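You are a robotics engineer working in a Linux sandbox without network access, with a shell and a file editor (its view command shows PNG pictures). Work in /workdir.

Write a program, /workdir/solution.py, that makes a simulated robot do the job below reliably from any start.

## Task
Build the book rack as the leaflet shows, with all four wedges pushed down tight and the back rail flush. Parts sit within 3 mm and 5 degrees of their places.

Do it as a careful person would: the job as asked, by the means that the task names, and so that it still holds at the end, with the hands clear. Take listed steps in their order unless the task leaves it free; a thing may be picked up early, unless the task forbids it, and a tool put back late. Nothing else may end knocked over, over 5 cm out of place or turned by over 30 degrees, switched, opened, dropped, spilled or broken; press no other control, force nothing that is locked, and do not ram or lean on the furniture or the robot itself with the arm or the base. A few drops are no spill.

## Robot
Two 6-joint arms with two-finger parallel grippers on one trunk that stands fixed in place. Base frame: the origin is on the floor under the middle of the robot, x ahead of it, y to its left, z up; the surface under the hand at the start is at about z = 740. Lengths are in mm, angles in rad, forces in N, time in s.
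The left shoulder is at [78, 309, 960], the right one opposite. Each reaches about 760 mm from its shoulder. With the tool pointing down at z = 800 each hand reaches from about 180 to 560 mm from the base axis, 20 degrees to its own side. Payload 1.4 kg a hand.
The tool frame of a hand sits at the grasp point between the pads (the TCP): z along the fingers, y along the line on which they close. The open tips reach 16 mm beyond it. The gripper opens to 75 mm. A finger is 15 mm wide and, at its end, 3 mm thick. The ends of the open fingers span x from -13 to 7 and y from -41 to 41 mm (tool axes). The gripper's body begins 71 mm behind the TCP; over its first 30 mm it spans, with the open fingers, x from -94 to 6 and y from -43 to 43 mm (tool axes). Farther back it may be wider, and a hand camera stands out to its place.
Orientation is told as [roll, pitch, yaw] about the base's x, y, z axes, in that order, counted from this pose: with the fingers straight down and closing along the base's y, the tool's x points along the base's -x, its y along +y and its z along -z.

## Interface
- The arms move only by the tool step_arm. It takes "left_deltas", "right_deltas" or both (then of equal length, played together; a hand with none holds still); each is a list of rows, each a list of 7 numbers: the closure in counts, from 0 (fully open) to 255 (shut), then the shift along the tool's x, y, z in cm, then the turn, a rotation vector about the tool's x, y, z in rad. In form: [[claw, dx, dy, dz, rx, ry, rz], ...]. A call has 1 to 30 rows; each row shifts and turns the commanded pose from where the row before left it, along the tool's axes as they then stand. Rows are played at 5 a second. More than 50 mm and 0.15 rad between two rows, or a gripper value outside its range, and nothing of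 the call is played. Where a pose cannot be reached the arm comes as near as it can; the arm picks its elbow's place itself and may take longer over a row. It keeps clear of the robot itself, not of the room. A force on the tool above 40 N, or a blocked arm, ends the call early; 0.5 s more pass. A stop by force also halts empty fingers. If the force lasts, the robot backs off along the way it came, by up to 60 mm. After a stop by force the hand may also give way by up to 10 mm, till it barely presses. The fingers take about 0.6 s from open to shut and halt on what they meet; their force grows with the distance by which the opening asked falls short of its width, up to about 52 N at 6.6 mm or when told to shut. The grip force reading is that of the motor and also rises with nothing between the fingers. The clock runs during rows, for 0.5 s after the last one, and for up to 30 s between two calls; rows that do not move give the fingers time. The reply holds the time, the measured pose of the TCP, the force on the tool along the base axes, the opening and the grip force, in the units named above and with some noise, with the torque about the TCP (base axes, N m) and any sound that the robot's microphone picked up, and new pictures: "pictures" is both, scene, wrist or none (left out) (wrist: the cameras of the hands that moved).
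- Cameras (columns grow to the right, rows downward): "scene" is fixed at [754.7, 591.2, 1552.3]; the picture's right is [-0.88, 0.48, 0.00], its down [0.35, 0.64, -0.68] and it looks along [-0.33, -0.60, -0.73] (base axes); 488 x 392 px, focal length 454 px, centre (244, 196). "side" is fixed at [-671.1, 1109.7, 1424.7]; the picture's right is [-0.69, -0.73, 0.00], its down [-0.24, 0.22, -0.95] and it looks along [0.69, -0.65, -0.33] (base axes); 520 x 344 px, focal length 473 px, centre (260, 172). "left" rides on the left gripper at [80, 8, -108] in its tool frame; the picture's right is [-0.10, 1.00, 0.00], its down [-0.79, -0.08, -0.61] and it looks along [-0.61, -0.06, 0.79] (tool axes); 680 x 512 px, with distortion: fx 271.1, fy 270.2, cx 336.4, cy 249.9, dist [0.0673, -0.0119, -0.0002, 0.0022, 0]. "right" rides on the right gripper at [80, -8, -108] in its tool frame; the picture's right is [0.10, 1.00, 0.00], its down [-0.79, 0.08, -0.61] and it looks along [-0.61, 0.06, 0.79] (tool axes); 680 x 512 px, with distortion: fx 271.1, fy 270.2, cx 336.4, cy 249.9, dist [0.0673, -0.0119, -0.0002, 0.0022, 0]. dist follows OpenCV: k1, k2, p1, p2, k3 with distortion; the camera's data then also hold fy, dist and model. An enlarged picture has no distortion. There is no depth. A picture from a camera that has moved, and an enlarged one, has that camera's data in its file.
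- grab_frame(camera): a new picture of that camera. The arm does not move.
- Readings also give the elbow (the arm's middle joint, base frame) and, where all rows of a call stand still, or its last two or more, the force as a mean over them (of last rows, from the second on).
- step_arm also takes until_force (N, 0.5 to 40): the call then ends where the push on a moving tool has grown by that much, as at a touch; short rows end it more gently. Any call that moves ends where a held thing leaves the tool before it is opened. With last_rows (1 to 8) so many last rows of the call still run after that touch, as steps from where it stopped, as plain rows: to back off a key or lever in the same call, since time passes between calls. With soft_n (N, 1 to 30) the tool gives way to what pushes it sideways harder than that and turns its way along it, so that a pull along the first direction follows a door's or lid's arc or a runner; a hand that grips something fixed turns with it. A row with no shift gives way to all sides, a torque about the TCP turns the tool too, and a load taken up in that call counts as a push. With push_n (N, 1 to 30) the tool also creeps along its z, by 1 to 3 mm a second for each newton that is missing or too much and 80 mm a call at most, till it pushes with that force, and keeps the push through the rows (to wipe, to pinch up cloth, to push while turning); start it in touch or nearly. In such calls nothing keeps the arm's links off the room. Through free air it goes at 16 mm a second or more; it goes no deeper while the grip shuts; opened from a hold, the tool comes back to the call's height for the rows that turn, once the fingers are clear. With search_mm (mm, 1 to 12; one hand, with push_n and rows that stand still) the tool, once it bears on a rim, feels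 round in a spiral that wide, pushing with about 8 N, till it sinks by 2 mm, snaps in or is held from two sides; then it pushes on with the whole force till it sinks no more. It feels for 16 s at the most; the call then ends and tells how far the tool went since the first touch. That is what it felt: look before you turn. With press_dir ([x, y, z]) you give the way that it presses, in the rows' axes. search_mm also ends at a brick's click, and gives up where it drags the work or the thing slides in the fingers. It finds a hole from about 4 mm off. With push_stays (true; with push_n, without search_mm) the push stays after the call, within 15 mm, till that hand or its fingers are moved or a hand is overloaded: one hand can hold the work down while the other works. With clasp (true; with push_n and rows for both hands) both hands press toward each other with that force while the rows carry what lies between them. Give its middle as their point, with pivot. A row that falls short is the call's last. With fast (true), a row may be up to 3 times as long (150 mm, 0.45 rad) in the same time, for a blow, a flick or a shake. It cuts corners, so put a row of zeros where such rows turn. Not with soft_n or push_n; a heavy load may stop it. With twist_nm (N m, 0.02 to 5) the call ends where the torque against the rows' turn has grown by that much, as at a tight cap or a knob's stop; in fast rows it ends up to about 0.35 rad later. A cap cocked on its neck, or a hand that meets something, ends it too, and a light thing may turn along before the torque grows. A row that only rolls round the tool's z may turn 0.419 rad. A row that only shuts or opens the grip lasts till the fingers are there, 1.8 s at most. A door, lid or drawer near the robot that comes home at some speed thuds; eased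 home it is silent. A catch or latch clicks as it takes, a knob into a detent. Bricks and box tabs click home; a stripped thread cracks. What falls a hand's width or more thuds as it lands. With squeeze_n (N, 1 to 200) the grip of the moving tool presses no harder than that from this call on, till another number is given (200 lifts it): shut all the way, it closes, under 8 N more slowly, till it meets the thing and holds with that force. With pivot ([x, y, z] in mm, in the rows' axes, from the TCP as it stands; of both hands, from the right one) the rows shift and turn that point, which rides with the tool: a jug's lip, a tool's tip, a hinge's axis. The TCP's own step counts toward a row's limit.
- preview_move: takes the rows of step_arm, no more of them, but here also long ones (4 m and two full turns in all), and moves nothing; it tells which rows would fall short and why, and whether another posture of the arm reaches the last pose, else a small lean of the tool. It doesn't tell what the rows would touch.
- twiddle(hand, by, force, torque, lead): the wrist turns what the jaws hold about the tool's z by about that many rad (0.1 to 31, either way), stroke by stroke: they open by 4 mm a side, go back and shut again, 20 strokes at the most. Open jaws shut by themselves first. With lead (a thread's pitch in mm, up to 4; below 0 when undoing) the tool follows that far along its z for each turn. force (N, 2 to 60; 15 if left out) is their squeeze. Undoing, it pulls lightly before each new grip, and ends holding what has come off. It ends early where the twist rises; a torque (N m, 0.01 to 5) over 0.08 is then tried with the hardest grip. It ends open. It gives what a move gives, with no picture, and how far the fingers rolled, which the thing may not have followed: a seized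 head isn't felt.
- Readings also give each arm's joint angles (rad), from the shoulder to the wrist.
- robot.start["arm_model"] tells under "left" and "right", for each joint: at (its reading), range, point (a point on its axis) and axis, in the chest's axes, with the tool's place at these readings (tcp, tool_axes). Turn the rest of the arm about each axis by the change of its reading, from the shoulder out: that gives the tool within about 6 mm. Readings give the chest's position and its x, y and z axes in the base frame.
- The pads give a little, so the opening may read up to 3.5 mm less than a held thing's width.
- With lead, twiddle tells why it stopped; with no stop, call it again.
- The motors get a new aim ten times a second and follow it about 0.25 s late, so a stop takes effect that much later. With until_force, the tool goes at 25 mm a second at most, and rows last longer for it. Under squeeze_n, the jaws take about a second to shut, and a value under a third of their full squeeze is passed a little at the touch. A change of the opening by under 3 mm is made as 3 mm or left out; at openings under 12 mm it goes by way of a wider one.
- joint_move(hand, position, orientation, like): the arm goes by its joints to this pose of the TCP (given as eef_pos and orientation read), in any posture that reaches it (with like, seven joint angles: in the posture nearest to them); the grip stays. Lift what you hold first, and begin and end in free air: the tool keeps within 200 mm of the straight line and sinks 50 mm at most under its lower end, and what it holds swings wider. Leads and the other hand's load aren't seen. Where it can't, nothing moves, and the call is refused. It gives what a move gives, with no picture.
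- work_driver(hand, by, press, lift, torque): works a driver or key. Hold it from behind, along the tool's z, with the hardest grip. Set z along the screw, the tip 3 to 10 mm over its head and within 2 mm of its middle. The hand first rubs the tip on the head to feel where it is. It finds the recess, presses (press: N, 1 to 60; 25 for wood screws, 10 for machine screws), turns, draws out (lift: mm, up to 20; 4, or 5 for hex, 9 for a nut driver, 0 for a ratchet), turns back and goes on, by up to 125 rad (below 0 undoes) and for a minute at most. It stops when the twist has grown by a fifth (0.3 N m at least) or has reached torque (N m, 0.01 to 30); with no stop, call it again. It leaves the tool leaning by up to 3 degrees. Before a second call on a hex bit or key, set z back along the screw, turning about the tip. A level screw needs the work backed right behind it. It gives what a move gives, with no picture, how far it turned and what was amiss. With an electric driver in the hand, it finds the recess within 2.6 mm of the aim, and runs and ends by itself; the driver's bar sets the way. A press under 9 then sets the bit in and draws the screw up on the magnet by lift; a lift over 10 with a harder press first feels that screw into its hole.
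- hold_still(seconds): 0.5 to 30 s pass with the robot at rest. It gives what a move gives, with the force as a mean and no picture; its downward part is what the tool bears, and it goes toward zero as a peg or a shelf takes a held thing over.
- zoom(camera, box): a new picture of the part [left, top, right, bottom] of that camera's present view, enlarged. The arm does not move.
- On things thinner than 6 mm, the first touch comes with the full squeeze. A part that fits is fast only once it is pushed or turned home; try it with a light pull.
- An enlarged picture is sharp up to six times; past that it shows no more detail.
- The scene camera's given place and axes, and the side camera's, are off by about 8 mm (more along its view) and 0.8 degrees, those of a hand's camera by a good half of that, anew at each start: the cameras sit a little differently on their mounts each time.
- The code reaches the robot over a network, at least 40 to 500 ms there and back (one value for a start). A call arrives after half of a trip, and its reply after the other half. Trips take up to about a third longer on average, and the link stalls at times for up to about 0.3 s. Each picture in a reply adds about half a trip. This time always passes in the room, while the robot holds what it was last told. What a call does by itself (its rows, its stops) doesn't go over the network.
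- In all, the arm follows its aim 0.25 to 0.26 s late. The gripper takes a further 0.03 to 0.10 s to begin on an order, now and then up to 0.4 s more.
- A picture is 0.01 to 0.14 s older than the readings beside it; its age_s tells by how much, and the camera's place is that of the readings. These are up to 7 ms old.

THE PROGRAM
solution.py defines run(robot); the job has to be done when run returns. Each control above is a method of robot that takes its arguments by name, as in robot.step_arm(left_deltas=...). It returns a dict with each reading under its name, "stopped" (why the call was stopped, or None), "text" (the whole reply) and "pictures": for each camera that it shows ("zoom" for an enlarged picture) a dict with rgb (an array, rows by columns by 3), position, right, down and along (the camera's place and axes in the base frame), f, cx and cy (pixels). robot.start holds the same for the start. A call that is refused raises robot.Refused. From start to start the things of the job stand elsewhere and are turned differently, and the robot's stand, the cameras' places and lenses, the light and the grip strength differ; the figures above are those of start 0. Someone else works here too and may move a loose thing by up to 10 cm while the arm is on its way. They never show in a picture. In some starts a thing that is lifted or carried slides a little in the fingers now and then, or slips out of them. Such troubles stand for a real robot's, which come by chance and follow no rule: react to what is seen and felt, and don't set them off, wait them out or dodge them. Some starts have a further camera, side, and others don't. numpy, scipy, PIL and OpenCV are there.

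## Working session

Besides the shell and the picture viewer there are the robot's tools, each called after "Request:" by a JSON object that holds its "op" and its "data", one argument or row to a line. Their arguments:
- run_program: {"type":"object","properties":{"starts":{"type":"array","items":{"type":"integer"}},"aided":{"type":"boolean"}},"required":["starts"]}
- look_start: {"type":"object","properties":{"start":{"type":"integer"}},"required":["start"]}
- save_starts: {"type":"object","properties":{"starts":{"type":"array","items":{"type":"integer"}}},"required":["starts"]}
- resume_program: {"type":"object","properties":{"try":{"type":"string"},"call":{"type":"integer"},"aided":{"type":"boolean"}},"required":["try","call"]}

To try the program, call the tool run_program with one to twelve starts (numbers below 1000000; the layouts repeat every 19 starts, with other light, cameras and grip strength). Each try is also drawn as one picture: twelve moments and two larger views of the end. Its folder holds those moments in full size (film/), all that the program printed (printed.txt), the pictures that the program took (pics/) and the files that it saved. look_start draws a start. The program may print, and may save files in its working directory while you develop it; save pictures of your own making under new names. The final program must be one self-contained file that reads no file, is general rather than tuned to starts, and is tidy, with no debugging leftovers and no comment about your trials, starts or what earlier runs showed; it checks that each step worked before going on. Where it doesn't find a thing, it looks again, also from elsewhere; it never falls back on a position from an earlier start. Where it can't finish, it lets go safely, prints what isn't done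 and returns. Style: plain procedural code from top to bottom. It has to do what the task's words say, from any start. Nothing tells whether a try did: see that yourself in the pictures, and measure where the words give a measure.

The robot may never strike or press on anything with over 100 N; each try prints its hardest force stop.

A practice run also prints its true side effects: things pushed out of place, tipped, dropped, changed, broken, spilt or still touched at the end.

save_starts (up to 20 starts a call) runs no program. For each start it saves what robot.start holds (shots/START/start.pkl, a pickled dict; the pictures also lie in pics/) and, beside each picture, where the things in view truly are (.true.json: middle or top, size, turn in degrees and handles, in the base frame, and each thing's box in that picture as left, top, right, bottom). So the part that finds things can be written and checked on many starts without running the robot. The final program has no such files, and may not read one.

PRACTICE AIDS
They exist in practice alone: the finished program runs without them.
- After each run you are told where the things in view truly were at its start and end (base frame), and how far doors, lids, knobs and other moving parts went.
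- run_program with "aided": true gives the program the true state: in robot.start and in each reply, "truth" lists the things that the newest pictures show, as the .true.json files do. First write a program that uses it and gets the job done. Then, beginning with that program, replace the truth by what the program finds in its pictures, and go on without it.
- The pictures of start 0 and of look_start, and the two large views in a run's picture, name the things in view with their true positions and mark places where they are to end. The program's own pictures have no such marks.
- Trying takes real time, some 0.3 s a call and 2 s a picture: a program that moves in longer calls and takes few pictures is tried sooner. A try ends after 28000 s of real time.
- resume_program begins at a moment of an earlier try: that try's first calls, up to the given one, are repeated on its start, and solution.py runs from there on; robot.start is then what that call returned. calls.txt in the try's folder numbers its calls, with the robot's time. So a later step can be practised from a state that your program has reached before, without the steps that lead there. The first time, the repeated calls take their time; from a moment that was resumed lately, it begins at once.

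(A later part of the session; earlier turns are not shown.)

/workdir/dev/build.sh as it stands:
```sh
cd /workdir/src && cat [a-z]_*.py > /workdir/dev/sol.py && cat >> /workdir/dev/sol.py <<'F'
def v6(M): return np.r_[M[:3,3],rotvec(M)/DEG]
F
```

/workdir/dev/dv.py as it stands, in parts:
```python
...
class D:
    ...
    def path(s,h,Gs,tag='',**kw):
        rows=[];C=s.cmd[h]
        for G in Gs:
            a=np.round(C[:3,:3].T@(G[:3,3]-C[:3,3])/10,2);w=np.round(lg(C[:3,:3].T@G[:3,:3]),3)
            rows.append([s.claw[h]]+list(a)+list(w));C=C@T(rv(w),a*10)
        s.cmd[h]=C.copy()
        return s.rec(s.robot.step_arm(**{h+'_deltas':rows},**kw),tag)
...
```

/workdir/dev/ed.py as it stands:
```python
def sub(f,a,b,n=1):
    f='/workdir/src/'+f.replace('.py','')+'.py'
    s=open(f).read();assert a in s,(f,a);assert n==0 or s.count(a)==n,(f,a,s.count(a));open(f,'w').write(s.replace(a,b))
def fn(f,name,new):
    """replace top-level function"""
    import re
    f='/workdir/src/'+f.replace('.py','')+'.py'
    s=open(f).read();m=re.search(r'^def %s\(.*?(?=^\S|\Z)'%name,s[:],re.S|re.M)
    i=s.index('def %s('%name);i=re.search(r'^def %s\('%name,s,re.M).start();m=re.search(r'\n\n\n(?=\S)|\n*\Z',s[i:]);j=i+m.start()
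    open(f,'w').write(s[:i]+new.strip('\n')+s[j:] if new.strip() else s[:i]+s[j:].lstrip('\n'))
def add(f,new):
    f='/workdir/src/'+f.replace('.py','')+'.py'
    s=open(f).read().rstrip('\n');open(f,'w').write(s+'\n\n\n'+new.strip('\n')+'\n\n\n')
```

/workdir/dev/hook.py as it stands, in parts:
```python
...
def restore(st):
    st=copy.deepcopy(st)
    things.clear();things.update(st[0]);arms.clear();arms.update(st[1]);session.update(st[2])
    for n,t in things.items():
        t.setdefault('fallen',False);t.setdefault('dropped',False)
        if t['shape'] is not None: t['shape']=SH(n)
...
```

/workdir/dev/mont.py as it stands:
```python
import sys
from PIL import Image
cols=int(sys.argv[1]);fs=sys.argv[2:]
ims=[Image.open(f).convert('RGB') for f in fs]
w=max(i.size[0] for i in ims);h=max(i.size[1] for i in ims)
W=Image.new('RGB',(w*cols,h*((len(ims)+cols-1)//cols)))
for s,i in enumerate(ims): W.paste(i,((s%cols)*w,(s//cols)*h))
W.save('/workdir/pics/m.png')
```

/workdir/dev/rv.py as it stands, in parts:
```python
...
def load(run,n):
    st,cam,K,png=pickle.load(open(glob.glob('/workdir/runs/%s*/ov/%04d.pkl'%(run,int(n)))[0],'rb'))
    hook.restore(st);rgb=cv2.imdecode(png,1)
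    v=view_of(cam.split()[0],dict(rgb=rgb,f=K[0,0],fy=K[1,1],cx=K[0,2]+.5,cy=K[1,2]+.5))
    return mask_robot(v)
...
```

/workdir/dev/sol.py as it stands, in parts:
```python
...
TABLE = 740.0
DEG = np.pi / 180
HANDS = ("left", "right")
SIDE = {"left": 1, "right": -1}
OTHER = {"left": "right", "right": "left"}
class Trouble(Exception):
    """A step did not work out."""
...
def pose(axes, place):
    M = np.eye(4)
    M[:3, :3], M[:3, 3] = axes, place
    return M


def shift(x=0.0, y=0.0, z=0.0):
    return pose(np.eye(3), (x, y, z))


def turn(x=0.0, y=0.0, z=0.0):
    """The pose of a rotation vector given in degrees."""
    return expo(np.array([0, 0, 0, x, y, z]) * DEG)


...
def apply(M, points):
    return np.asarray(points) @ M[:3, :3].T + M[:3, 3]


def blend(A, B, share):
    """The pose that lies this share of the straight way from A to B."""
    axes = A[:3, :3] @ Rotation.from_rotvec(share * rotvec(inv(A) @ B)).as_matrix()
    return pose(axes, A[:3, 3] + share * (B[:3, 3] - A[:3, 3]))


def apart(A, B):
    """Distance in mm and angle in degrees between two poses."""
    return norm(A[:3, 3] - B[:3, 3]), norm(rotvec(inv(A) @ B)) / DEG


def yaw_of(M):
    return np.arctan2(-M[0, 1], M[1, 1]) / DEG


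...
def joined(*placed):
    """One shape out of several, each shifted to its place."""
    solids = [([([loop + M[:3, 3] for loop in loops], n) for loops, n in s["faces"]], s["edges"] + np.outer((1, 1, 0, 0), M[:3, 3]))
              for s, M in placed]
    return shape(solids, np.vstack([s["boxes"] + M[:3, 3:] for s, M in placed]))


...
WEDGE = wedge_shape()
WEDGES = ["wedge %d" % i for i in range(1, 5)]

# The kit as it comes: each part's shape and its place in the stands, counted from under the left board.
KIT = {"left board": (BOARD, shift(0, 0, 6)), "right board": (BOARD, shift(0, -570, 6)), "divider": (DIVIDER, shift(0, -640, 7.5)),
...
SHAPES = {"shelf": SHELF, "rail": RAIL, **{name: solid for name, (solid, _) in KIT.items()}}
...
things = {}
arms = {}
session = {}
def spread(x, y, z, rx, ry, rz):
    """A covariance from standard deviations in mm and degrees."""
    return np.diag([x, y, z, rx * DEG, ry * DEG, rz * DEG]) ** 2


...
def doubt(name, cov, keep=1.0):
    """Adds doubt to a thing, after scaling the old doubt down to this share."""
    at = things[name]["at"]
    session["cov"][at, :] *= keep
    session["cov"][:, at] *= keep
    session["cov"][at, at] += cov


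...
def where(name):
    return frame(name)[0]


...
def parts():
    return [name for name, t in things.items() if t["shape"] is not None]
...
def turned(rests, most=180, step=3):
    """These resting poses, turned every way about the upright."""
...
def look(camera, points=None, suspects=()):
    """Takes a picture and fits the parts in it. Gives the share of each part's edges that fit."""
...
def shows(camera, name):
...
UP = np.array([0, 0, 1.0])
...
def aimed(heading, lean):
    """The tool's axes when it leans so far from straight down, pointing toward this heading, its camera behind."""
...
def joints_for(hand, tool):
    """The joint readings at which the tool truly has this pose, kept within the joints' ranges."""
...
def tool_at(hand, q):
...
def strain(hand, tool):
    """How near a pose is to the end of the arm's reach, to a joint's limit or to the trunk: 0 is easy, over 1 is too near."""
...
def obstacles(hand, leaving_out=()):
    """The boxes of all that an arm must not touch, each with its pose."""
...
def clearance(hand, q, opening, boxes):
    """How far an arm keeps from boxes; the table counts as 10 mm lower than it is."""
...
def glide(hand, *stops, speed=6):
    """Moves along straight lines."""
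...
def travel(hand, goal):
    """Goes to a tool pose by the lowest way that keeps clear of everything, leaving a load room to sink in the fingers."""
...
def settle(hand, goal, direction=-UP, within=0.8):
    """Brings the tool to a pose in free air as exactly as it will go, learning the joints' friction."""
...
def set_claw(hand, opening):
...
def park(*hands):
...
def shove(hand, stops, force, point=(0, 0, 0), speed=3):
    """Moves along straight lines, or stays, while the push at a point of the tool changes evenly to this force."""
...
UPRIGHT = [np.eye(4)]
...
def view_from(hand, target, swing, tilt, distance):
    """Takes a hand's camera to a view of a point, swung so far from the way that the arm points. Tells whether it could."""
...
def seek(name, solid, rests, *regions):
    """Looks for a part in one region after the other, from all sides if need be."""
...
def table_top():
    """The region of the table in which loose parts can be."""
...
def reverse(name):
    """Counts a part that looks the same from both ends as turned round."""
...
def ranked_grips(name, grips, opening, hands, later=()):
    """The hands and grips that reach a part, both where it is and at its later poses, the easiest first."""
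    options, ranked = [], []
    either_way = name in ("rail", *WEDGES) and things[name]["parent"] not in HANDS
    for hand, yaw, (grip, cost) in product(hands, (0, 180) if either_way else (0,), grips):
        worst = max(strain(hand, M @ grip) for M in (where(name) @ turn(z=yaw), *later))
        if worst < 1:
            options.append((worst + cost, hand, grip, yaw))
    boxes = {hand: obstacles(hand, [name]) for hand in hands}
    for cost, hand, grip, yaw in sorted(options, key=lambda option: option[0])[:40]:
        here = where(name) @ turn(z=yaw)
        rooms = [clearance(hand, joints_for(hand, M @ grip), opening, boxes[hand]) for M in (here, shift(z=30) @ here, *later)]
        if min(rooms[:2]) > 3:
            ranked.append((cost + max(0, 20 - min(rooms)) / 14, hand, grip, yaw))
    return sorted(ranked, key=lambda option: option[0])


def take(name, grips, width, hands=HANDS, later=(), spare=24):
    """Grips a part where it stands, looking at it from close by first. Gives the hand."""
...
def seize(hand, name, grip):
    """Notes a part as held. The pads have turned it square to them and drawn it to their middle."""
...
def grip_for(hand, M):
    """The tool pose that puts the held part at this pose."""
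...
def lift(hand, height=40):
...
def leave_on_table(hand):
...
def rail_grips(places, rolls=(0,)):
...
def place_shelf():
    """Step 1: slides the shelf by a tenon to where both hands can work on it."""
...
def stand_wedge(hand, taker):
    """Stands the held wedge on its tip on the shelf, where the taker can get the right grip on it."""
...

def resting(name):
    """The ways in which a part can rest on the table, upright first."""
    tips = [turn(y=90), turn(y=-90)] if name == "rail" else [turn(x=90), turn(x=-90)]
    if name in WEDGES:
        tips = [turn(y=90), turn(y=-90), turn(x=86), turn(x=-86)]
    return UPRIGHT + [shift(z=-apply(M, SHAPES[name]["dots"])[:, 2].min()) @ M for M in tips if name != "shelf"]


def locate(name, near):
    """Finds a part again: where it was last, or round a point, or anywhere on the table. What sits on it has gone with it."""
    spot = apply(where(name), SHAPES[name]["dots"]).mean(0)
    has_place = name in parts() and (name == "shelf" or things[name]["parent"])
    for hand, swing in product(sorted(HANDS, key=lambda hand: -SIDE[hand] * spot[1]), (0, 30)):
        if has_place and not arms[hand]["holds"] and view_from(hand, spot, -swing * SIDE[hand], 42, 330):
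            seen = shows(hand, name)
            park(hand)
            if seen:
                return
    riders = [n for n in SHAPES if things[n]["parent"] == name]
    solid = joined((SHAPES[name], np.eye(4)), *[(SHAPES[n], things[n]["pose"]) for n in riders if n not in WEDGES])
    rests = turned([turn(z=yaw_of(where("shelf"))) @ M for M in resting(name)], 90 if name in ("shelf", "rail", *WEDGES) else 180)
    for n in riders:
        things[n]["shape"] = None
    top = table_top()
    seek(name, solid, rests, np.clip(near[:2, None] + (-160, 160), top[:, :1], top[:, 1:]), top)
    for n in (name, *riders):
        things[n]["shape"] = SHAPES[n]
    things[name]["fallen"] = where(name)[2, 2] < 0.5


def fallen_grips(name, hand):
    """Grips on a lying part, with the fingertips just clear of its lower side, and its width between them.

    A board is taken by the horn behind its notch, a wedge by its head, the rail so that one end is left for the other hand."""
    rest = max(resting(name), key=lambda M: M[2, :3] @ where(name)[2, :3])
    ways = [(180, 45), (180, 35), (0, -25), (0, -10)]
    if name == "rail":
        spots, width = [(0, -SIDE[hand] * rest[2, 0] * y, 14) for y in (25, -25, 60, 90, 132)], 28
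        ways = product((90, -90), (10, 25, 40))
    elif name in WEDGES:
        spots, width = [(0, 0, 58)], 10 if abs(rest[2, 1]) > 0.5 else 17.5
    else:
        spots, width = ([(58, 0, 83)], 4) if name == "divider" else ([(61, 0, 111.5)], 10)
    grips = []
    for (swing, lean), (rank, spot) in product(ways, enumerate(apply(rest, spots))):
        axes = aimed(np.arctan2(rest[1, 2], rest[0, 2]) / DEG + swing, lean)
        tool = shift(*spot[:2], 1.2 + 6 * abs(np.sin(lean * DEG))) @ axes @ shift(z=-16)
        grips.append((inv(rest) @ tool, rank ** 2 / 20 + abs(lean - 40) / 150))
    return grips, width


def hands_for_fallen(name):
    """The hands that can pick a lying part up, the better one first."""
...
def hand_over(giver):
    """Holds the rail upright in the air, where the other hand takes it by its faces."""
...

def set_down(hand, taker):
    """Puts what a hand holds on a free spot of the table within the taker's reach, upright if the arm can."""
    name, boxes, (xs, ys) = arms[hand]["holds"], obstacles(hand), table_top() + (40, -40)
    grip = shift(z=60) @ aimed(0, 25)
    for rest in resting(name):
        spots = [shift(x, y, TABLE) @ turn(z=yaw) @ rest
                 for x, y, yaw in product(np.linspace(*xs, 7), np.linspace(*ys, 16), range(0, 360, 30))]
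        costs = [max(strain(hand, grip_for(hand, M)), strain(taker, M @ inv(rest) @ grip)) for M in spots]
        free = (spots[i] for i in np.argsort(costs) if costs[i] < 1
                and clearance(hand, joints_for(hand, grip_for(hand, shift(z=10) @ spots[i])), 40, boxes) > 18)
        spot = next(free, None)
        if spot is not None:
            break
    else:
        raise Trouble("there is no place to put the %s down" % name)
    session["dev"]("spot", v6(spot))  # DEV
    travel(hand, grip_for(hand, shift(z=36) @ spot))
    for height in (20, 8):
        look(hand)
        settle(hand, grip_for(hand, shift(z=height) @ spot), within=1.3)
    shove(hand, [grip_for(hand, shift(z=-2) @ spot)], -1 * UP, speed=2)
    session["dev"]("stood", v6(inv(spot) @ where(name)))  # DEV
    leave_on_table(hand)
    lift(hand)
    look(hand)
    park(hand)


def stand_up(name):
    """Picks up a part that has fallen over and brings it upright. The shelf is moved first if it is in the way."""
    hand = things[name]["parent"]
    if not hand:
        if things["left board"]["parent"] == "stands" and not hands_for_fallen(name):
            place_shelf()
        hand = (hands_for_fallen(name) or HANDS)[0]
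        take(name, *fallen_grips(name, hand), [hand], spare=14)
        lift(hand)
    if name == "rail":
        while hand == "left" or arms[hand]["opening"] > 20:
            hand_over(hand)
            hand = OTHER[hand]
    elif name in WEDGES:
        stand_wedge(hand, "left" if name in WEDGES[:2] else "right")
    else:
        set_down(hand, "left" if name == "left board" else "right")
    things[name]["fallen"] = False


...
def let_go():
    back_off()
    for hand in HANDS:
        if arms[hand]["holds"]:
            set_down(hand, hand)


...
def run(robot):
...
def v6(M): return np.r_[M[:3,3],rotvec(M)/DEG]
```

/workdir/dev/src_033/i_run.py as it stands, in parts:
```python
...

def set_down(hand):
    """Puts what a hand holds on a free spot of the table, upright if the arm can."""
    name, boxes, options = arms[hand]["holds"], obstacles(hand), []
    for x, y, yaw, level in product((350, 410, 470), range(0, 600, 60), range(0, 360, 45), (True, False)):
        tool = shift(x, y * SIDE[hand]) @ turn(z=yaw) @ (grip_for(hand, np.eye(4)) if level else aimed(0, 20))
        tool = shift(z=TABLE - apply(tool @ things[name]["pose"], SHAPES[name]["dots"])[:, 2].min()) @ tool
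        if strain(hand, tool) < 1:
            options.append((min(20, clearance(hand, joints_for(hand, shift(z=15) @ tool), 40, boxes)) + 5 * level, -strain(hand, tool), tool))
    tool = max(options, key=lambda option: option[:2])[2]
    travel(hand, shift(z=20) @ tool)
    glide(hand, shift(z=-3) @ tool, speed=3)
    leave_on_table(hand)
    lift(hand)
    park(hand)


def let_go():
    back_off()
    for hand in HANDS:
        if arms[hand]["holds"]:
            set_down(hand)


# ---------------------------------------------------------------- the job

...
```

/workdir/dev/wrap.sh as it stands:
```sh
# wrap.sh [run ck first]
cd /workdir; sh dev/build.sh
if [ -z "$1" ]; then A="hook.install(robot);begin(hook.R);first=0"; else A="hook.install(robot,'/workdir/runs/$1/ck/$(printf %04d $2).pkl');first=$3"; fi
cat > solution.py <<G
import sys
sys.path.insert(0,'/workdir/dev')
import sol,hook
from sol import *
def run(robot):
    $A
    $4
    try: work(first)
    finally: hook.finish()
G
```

```bash
cd /workdir; sh dev/build.sh; cat > /tmp/a.py <<'E'
import sys,pickle;sys.path.insert(0,'/workdir/dev')
import numpy as np;np.set_printoptions(precision=2,suppress=True,linewidth=200)
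import sol,hook
from sol import *
from multiprocessing import Pool
st=pickle.load(open('/workdir/runs/037_start124/ck/0067.pkl','rb'))
def job(a):
    giver,ri,k=a
    hook.restore(st)
    for h in HANDS: things[h+' offset']['angles']*=0
    things['rail']['pose']=shift(400,0,TABLE)@resting('rail')[ri]
    g=fallen_grips('rail',giver)[0][k][0]
    taker=OTHER[giver];grip=rail_grips((-105,))[1][0]
    out=[]
    for roll in (0,20,-20,40,-40):
        best=(9,)
        for G in (g,turn(z=180)@g):
            if G[1,3]<=-35: continue
            for x,y,z,yaw in product((360,420,480),(-100,0,100),(920,980),range(-60,61,15)):
                M=shift(x,y,z)@turn(z=yaw+90-90*SIDE[giver])@turn(y=roll)
                best=min(best,(max(strain(giver,M@G),strain(taker,M@grip)),x,y,z,yaw))
        out.append(best[0])
    return giver,ri,k,g[:3,3].round(),g[:3,2].round(2),np.array(out)
with Pool(8) as p:
    for r in p.map(job,[(h,ri,k) for h in ('right',) for ri in (1,) for k in range(30)]): print(*r)
E
nproc; time python3 /tmp/a.py
```

```text
2
right 1 0 [-12. -28.  14.] [ 0.98  0.17 -0.  ] [0.   1.57 0.   2.53 0.  ]
right 1 1 [-12.  22.  14.] [ 0.98  0.17 -0.  ] [0.   1.13 0.   2.13 0.  ]
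right 1 2 [-12. -63.  14.] [ 0.98  0.17 -0.  ] [0.   1.68 0.   2.94 0.  ]
right 1 3 [-12. -93.  14.] [ 0.98  0.17 -0.  ] [0.   1.57 0.   2.8  0.  ]
right 1 4 [ -12. -135.   14.] [ 0.98  0.17 -0.  ] [0.   1.39 0.   2.53 0.  ]
right 1 5 [-12. -32.  14.] [ 0.91  0.42 -0.  ] [0.  1.5 0.  2.7 0. ]
right 1 6 [-12.  18.  14.] [ 0.91  0.42 -0.  ] [0.   1.13 0.   2.27 0.  ]
right 1 7 [-12. -67.  14.] [ 0.91  0.42 -0.  ] [0.   1.75 0.   3.04 0.  ]
right 1 8 [-12. -97.  14.] [ 0.91  0.42 -0.  ] [0.   1.74 0.   2.75 0.  ]
right 1 9 [ -12. -139.   14.] [ 0.91  0.42 -0.  ] [0.   1.66 0.   2.1  0.08]
right 1 10 [-11. -35.  14.] [ 0.77  0.64 -0.  ] [0.   1.28 0.   2.49 0.  ]
right 1 11 [-11.  15.  14.] [ 0.77  0.64 -0.  ] [0.   0.87 0.   1.95 0.  ]
right 1 12 [-11. -70.  14.] [ 0.77  0.64 -0.  ] [0.   1.66 0.   2.55 0.  ]
right 1 13 [ -11. -100.   14.] [ 0.77  0.64 -0.  ] [0.   1.76 0.   2.77 0.25]
right 1 14 [ -11. -142.   14.] [ 0.77  0.64 -0.  ] [0.   1.85 0.   2.97 0.81]
right 1 15 [-12. -22.  14.] [ 0.98 -0.17 -0.  ] [0.   1.26 0.   1.08 0.  ]
right 1 16 [-12.  28.  14.] [ 0.98 -0.17 -0.  ] [0.   1.26 0.   1.03 0.  ]
right 1 17 [-12. -57.  14.] [ 0.98 -0.17 -0.  ] [0.   1.28 0.   2.44 0.  ]
right 1 18 [-12. -87.  14.] [ 0.98 -0.17 -0.  ] [0.   1.12 0.   2.24 0.  ]
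right 1 19 [ -12. -129.   14.] [ 0.98 -0.17 -0.  ] [0.   0.85 0.   1.89 0.  ]
right 1 20 [-12. -18.  14.] [ 0.91 -0.42 -0.  ] [0.   0.84 0.   0.17 0.  ]
right 1 21 [-12.  32.  14.] [ 0.91 -0.42 -0.  ] [0.   1.02 0.   0.17 0.  ]
right 1 22 [-12. -53.  14.] [ 0.91 -0.42 -0.  ] [0.   1.33 0.   2.47 0.  ]
right 1 23 [-12. -83.  14.] [ 0.91 -0.42 -0.  ] [0.   1.17 0.   2.29 0.  ]
right 1 24 [ -12. -125.   14.] [ 0.91 -0.42 -0.  ] [0.   0.93 0.   1.99 0.  ]
right 1 25 [-11. -15.  14.] [ 0.77 -0.64 -0.  ] [0.   0.93 0.   0.25 0.  ]
right 1 26 [-11.  35.  14.] [ 0.77 -0.64 -0.  ] [1.27 1.01 3.43 0.32 3.93]
right 1 27 [-11. -50.  14.] [ 0.77 -0.64 -0.  ] [0.   1.23 0.   2.35 0.  ]
right 1 28 [-11. -80.  14.] [ 0.77 -0.64 -0.  ] [0.   1.08 0.   2.16 0.  ]
right 1 29 [ -11. -122.   14.] [ 0.77 -0.64 -0.  ] [0.   0.86 0.   1.88 0.  ]
real	0m15.957s
user	0m30.044s
sys	0m0.300s
```

```bash
cd /workdir; cat > /tmp/a.py <<'E'
import sys,pickle;sys.path.insert(0,'/workdir/dev')
import numpy as np;np.set_printoptions(precision=2,suppress=True,linewidth=200)
import sol,hook
from sol import *
hook.restore(pickle.load(open('/workdir/runs/037_start129/ck/0076.pkl','rb')))
g=inv(things['rail']['pose']);print(g, v6(where('left')))
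giver,taker='right','left';grips=rail_grips((-105,))[1:];boxes=obstacles(giver);o=[]
for _ in range(2):
    reverse("rail")
    for x, y, z, yaw in product((360, 420, 480), (-100, 0, 100), (920, 980), range(-60, 61, 15)):
        M = shift(x, y, z) @ turn(z=yaw + 90 - 90 * SIDE[giver])
        tool = grip_for(giver, M)
        if inv(things["rail"]["pose"])[1, 3] > -35:
            o.append((max(strain(giver, tool), strain(taker, M @ grips[0][0])) + abs(yaw) / 300,x,y,z,yaw, tool))
for c in sorted(o,key=lambda a:a[0])[:10]: print(c[:5],clearance(giver,joints_for(giver,c[5]),28,boxes))
E
python3 /tmp/a.py; ls runs/037_start129/ov | tr '\n' ' '; python3 dev/mont.py 2 runs/037_start129/ov/0050.jpg runs/037_start129/ov/0066.jpg runs/037_start129/ov/0070.jpg runs/037_start129/ov/0072.jpg
```

```text
[[ -0.64  -0.    -0.77  11.24]
 [ -0.77   0.     0.64 -36.1 ]
 [  0.     1.    -0.    14.  ]
 [  0.     0.     0.     1.  ]] [100.36 579.98 999.91 -72.95 156.54   5.21]
(np.float64(1.5416488900737992), 360, 100, 920, -30) 55.7504780454362
(np.float64(1.6867325982930472), 420, 100, 920, -30) 49.32606818567855
(np.float64(1.7522093003520784), 360, 0, 920, -45) 30.35240691471094
(np.float64(1.7980014188000453), 360, 100, 980, -30) 98.8648970683167
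(np.float64(1.9223585522810833), 360, 100, 920, -45) 64.75960252358041
(np.float64(2.6304786957315924), 360, 100, 980, -45) 105.92237773185299
(np.float64(2.630966249068364), 480, 100, 920, -30) 51.00200174192807
(np.float64(2.6790240632426356), 360, -100, 920, -60) 38.075428227756284
(np.float64(2.6892002740901058), 420, 0, 920, -45) 13.980520434795949
(np.float64(2.7234634151783426), 360, 100, 920, -60) 79.75271478870515
0003.jpg 0003.pkl 0004.jpg 0004.pkl 0005.jpg 0005.pkl 0007.jpg 0007.pkl 0009.jpg 0009.pkl 0011.jpg 0011.pkl 0014.jpg 0014.pkl 0016.jpg 0016.pkl 0018.jpg 0018.pkl 0021.jpg 0021.pkl 0023.jpg 0023.pkl 0025.jpg 0025.pkl 0029.jpg 0029.pkl 0032.jpg 0032.pkl 0037.jpg 0037.pkl 0048.jpg 0048.pkl 0050.jpg 0050.pkl 0053.jpg 0053.pkl 0056.jpg 0056.pkl 0065.jpg 0065.pkl 0069.jpg 0069.pkl 0072.jpg 0072.pkl 0084.jpg 0084.pkl 0090.jpg 0090.pkl 0093.jpg 0093.pkl 0099.jpg 0099.pkl Traceback (most recent call last):
  File "/workdir/dev/mont.py", line 4, in <module>
    ims=[Image.open(f).convert('RGB') for f in fs]
         ~~~~~~~~~~^^^
    fp = builtins.open(filename, "rb")
FileNotFoundError: [Errno 2] No such file or directory: 'runs/037_start129/ov/0066.jpg'
```

```bash
cd /workdir; cat > /tmp/a.py <<'E'
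import sys,pickle,glob;sys.path.insert(0,'/workdir/dev')
import numpy as np;np.set_printoptions(precision=2,suppress=True,linewidth=200)
import sol,hook
from sol import *
from multiprocessing import Pool
def job(run):
    f=sorted(glob.glob(run+'/ck/*.pkl'))[0];st=pickle.load(open(f,'rb'));out=[run[-12:]]
    for vias in eval(sys.argv[1]):
        hook.restore(st);hand='right';H=[]
        def send(h,c):
            arms[h]['q']=arms[h]['aim'];H.append(max(tool_at(h,q)[2,3] for q in c)-TABLE-17)
        sol.send=send
        spots = [where("stands") @ shift(x, -735, 0) @ turn(z=yaw) for x in (-100, -70, -40) for yaw in (90, -90)]
        grips = rail_grips((0, 40, -40, 80, -80), (0, 12, -12, 24, -24))
        if min(apart(spot, where("rail"))[0] for spot in spots) < 40: return out
        _,_,grip,yaw=ranked_grips('rail',grips,36,['right'])[0]
        if yaw: reverse('rail')
        if len(out)==1: out.append(str(np.r_[(inv(where('stands'))@where('rail'))[:2,3],yaw_of(where('rail')),grip[1:3,3]].round()))
        arms[hand]['q']=arms[hand]['aim']=joints_for(hand,where('rail')@grip);arms[hand]['opening']=12;seize(hand,'rail',grip)
        lift(hand);H.clear()
        spot = min(spots, key=lambda M: strain(hand, grip_for(hand, M)));start=where('rail');S=[]
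        try:
            for share,x,y in vias:
                t=grip_for(hand,pose(blend(start,spot,share)[:3,:3],apply(where('stands'),(x,y,36))));S.append(strain(hand,t))
                travel(hand,t)
            travel(hand,grip_for(hand,shift(z=36)@spot))
        except Trouble as e: H.append(-1)
        out.append('%s s%.1f'%([int(h) for h in H],max(S+[0])))
    return out
with Pool(2) as p:
    for r in p.map(job,sorted(glob.glob('/workdir/runs/03[23]_*'))): print(*r)
E
time python3 /tmp/a.py "[[],[(.5,-200,-710),(.8,-170,-745)],[(.1,-170,-690),(.7,-170,-745)],[(.35,-190,-730)]]"
```

```text
032_start121 [-176. -486.   20.    0.   18.] [198] s0.0 [48, 128, 38] s0.1 [46, 40, 38] s0.0 [-1] s0.0
032_start122 [-212. -358.  -24.    0.   18.] [197] s0.0 [161, 38, 39] s0.0 [101, 131, 39] s0.0 [161, 131] s0.0
032_start123 [-162. -529.  -12.    0.   18.] [197] s0.0 [162, 130, 38] s0.0 [45, 130, 38] s0.0 [47, 130] s0.0
032_start124 [-208. -430.  -12.    0.   18.] [196] s0.0 [161, 38, 38] s0.0 [38, 131, 38] s0.0 [75, 130] s0.0
032_start125 [-151. -344.   -5.    0.   18.] [198] s0.0 [163, 127, 37] s0.2 [102, 127, 37] s0.0 [133, 37] s0.0
032_start126 [-119. -385.    1.    0.   18.] [199] s0.0 [164, 130, 38] s0.0 [104, 131, 38] s0.2 [104, 38] s0.0
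032_start127 [-167. -543. -157.    0.   18.] [159] s0.0 [73, 38, 38] s0.2 [73, 38, 38] s0.0 [73, 38] s0.0
032_start128 [-181. -452.  -11.    0.   18.] [197] s0.0 [161, 38, 38] s0.0 [38, 131, 38] s0.0 [76, 130] s0.0
032_start129 [-182. -524.   16.    0.   18.] [195] s0.0 [43, 128, 38] s0.0 [38, 40, 38] s0.8 [-1] s0.0
033_start130 [-200. -318.   16.    0.   18.] [196] s0.0 [75, 37, 38] s0.0 [75, 42, 38] s1.8 [-1] s0.7
033_start131 [-211. -395.   -7.    0.   18.] [196] s0.0 [161, 130, 38] s0.0 [38, 131, 38] s0.0 [41, 130] s0.0
033_start132 [-170. -416.   23.    0.   18.] [198] s0.0 [49, 128, 38] s0.1 [132, 40, 38] s0.6 [-1] s0.0
033_start133 [-188. -568.  -18.    0.   18.] [196] s0.0 [74, 38, 39] s0.0 [38, 131, 39] s0.0 [38, 131] s0.0
033_start134 [-167. -415.   -0.    0.   18.] [198] s0.0 [163, 129, 38] s0.0 [47, 130, 38] s0.0 [77, 38] s0.0
033_start135 [-153. -546.  -14.    0.   18.] [196] s0.0 [161, 38, 38] s0.0 [38, 130, 38] s0.0 [75, 130] s0.0
033_start136 [-187. -455.  -17.    0.   18.] [198] s0.0 [163, 129, 38] s0.0 [102, 160, 38] s0.0 [133, 130] s0.0
033_start137 [  85. -294.    2.  -40.   21.] [198] s0.0 [156, 45, 43] s0.4 [-1] s2.6 [-1] s1.6
033_start138 [-267. -205.   -0.    0.   18.] [201] s0.0 [165, 130, 39] s0.0 [165, 42, 39] s0.2 [135, 39] s0.0
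033_start139 [-171. -561. -150.    0.   18.] [161] s0.0 [75, 38, 39] s0.0 [44, 38, 39] s0.0 [75, 39] s0.0
033_start140 [-176. -486.   20.    0.   18.] [198] s0.0 [49, 128, 38] s0.4 [46, 40, 38] s0.2 [-1] s0.0
033_start141 [-212. -358.  -25.    0.   18.] [197] s0.0 [161, 38, 39] s0.0 [101, 131, 39] s0.0 [161, 131] s0.0
real	2m43.258s
user	5m8.200s
sys	0m0.116s
```

```bash
cd /workdir; cat > /tmp/e.py <<'E'
import sys;sys.path.insert(0,'/workdir/dev')
from ed import *
fn('i_run','resting','''def resting(name):
    """The ways in which a part can rest on the table, upright first."""
    tips = [turn(y=90), turn(y=-90)] * (name in SLIM) + [turn(x=86), turn(x=-86)] * (name in WEDGES)
    return UPRIGHT + [shift(z=-apply(M, SHAPES[name]["dots"])[:, 2].min()) @ M for M in tips]


def glimpse(name):
    """Looks with a free hand's camera whether a part is where it is thought to be."""
    spot = apply(where(name), SHAPES[name]["dots"]).mean(0)
    for hand, swing in product(sorted(HANDS, key=lambda hand: -SIDE[hand] * spot[1]), (0, 30)):
        if not arms[hand]["holds"] and view_from(hand, spot, -swing * SIDE[hand], 42, 330):
            seen = shows(hand, name)
            park(hand)
            if seen:
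                return True
    return False
''')
fn('i_run','locate','''def locate(name, near):
    """Finds a part again: where it was last, or round a point, or anywhere on the table. What sits on it has gone with it."""
    if name in parts() and (name == "shelf" or things[name]["parent"]) and glimpse(name):
        return
    riders = [n for n in SHAPES if things[n]["parent"] == name]
    solid = joined((SHAPES[name], np.eye(4)), *[(SHAPES[n], things[n]["pose"]) for n in riders if n not in WEDGES])
    rests = turned([turn(z=yaw_of(where("shelf"))) @ M for M in resting(name)], 90 if name in ("shelf", *SLIM) else 180)
    for n in riders:
        things[n]["shape"] = None
    top = table_top()
    seek(name, solid, rests, np.clip(near[:2, None] + (-160, 160), top[:, :1], top[:, 1:]), top)
    for n in (name, *riders):
        things[n]["shape"] = SHAPES[n]
    things[name]["fallen"] = where(name)[2, 2] < 0.5
    if things[name]["dropped"]:
        doubt(name, spread(6, 6, 6, 2, 2, 2))
        glimpse(name)
''')
fn('i_run','fallen_grips','''def fallen_grips(name, hand):
    """Grips on a lying part, with the fingertips just clear of its lower side, and its width between them.

    A wedge is taken by its head, the rail so that one end is left for the other hand."""
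    rest = max(resting(name), key=lambda M: M[2, :3] @ where(name)[2, :3])
    if name == "rail":
        spots, width = [(0, -SIDE[hand] * rest[2, 0] * y, 14) for y in (20, -20, 60, 90, 132)], 28
        ways = product((90, -90), (10, 25, 40))
    else:
        spots, width = [(0, 0, 58)], 10 if abs(rest[2, 1]) > 0.5 else 17.5
        ways = [(180, 45), (180, 35), (0, -25), (0, -10)]
    grips = []
    for (swing, lean), (rank, spot) in product(ways, enumerate(apply(rest, spots))):
        axes = aimed(np.arctan2(rest[1, 2], rest[0, 2]) / DEG + swing, lean)
        tool = shift(*spot[:2], 1.2 + 6 * abs(np.sin(lean * DEG))) @ axes @ shift(z=-16)
        grips.append((inv(rest) @ tool, rank ** 2 / 20 + abs(lean - 40) / 150))
    return grips, width
''')
fn('i_run','set_down','''def set_down(hand):
    """Puts what a hand holds on a free spot of the table, upright if the arm can."""
    name, boxes, (xs, ys) = arms[hand]["holds"], obstacles(hand), table_top() + (40, -40)
    for rest in resting(name):
        spots = [shift(x, y, TABLE) @ turn(z=yaw) @ rest
                 for x, y, yaw in product(np.linspace(*xs, 7), np.linspace(*ys, 16), range(0, 360, 30))]
        costs = [strain(hand, grip_for(hand, M)) for M in spots]
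        free = (spots[i] for i in np.argsort(costs) if costs[i] < 1
                and clearance(hand, joints_for(hand, grip_for(hand, shift(z=10) @ spots[i])), 40, boxes) > 18)
        spot = next(free, None)
        if spot is not None:
            break
    else:
        raise Trouble("there is no place to put the %s down" % name)
    session["dev"]("spot", v6(spot))  # DEV
    travel(hand, grip_for(hand, shift(z=36) @ spot))
    for height in (20, 8):
        look(hand)
        settle(hand, grip_for(hand, shift(z=height) @ spot), within=1.3)
    shove(hand, [grip_for(hand, shift(z=-2) @ spot)], -1 * UP, speed=2)
    leave_on_table(hand)
    lift(hand)
    park(hand)
''')
fn('i_run','stand_up','''def stand_up(name):
    """Picks up the rail or a wedge that has fallen over and brings it upright. The shelf is moved first if it is in the way."""
    hand = things[name]["parent"]
    if not hand:
        if things["left board"]["parent"] == "stands" and not hands_for_fallen(name):
            place_shelf()
            locate(name, where(name)[:3, 3])
        hand = (hands_for_fallen(name) or HANDS)[0]
        take(name, *fallen_grips(name, hand), [hand], spare=14)
        lift(hand)
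    if name in WEDGES:
        stand_wedge(hand, "left" if name in WEDGES[:2] else "right")
    while name == "rail" and (hand == "left" or arms[hand]["opening"] > 20):
        hand_over(hand)
        hand = OTHER[hand]
    things[name]["fallen"] = False
''')
sub('i_run','set_down(hand, hand)','set_down(hand)')
sub('a_geo','''WEDGES = ["wedge %d" % i for i in range(1, 5)]
''','''WEDGES = ["wedge %d" % i for i in range(1, 5)]
SLIM = ["rail", *WEDGES]
''')
sub('g_hands','name in ("rail", *WEDGES) and','name in SLIM and')
E
python3 /tmp/e.py; cat > dev/drop.py <<'E'
"""practice only: lets a carried part fall at a random point of its way"""
import sol,hook,numpy as np
from sol import *
def arm(plan,seed):
    """plan: {(name, step function name): chance}"""
    dice=np.random.default_rng(seed);tr=sol.travel;snd=sol.send
    import inspect as I
    def travel(hand,goal):
        name=arms[hand]['holds'];fs=[f.function for f in I.stack(0)]
        key=next((k for k in plan if k[0]==name and k[1] in fs),None)
        if key and 'recover' not in fs and 'park' not in fs and dice.random()<plan.pop(key):
            def cut(h,c):
                sol.send=snd
                k=max(2,int(len(c)*dice.uniform(.08,.85)));snd(h,c[:k]+c[k-1:k]*2)
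                arms[h]['aim']=arms[h]['q'];M=where(name)
                glide(h,shift(z=10)@M@turn(y=10*dice.choice([-1,1]))@inv(M)@where(h))
                hook.dev('DROP',name,hook.v6(where(name)))
                set_claw(h,45);arms[h]['holds']=None;lift(h,50);set_claw(h,0);arms[h]['holds']=name;arms[h]['aim']=arms[h]['q']
                raise Trouble('dropped '+name)
            sol.send=cut
        try: tr(hand,goal)
        finally: sol.send=snd
    sol.travel=travel
E
sh dev/wrap.sh "" "" "" 'import drop;k=int(robot.start["left_eef_pos"][0]*10+robot.start["right_eef_pos"][1]*10)%1000;drop.arm([{("rail","clear_rail"):1,("rail","fit_rail"):1},{("rail","fit_rail"):1},{("wedge 4","fit_wedge"):.6,("wedge 2","fit_wedge"):.6,("rail","fit_rail"):1}][k%3],k)'; cat solution.py
```

```text
import sys
sys.path.insert(0,'/workdir/dev')
import sol,hook
from sol import *
def run(robot):
    hook.install(robot);begin(hook.R);first=0
    import drop;k=int(robot.start["left_eef_pos"][0]*10+robot.start["right_eef_pos"][1]*10)%1000;drop.arm([{("rail","clear_rail"):1,("rail","fit_rail"):1},{("rail","fit_rail"):1},{("wedge 4","fit_wedge"):.6,("wedge 2","fit_wedge"):.6,("rail","fit_rail"):1}][k%3],k)
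    try: work(first)
    finally: hook.finish()
```

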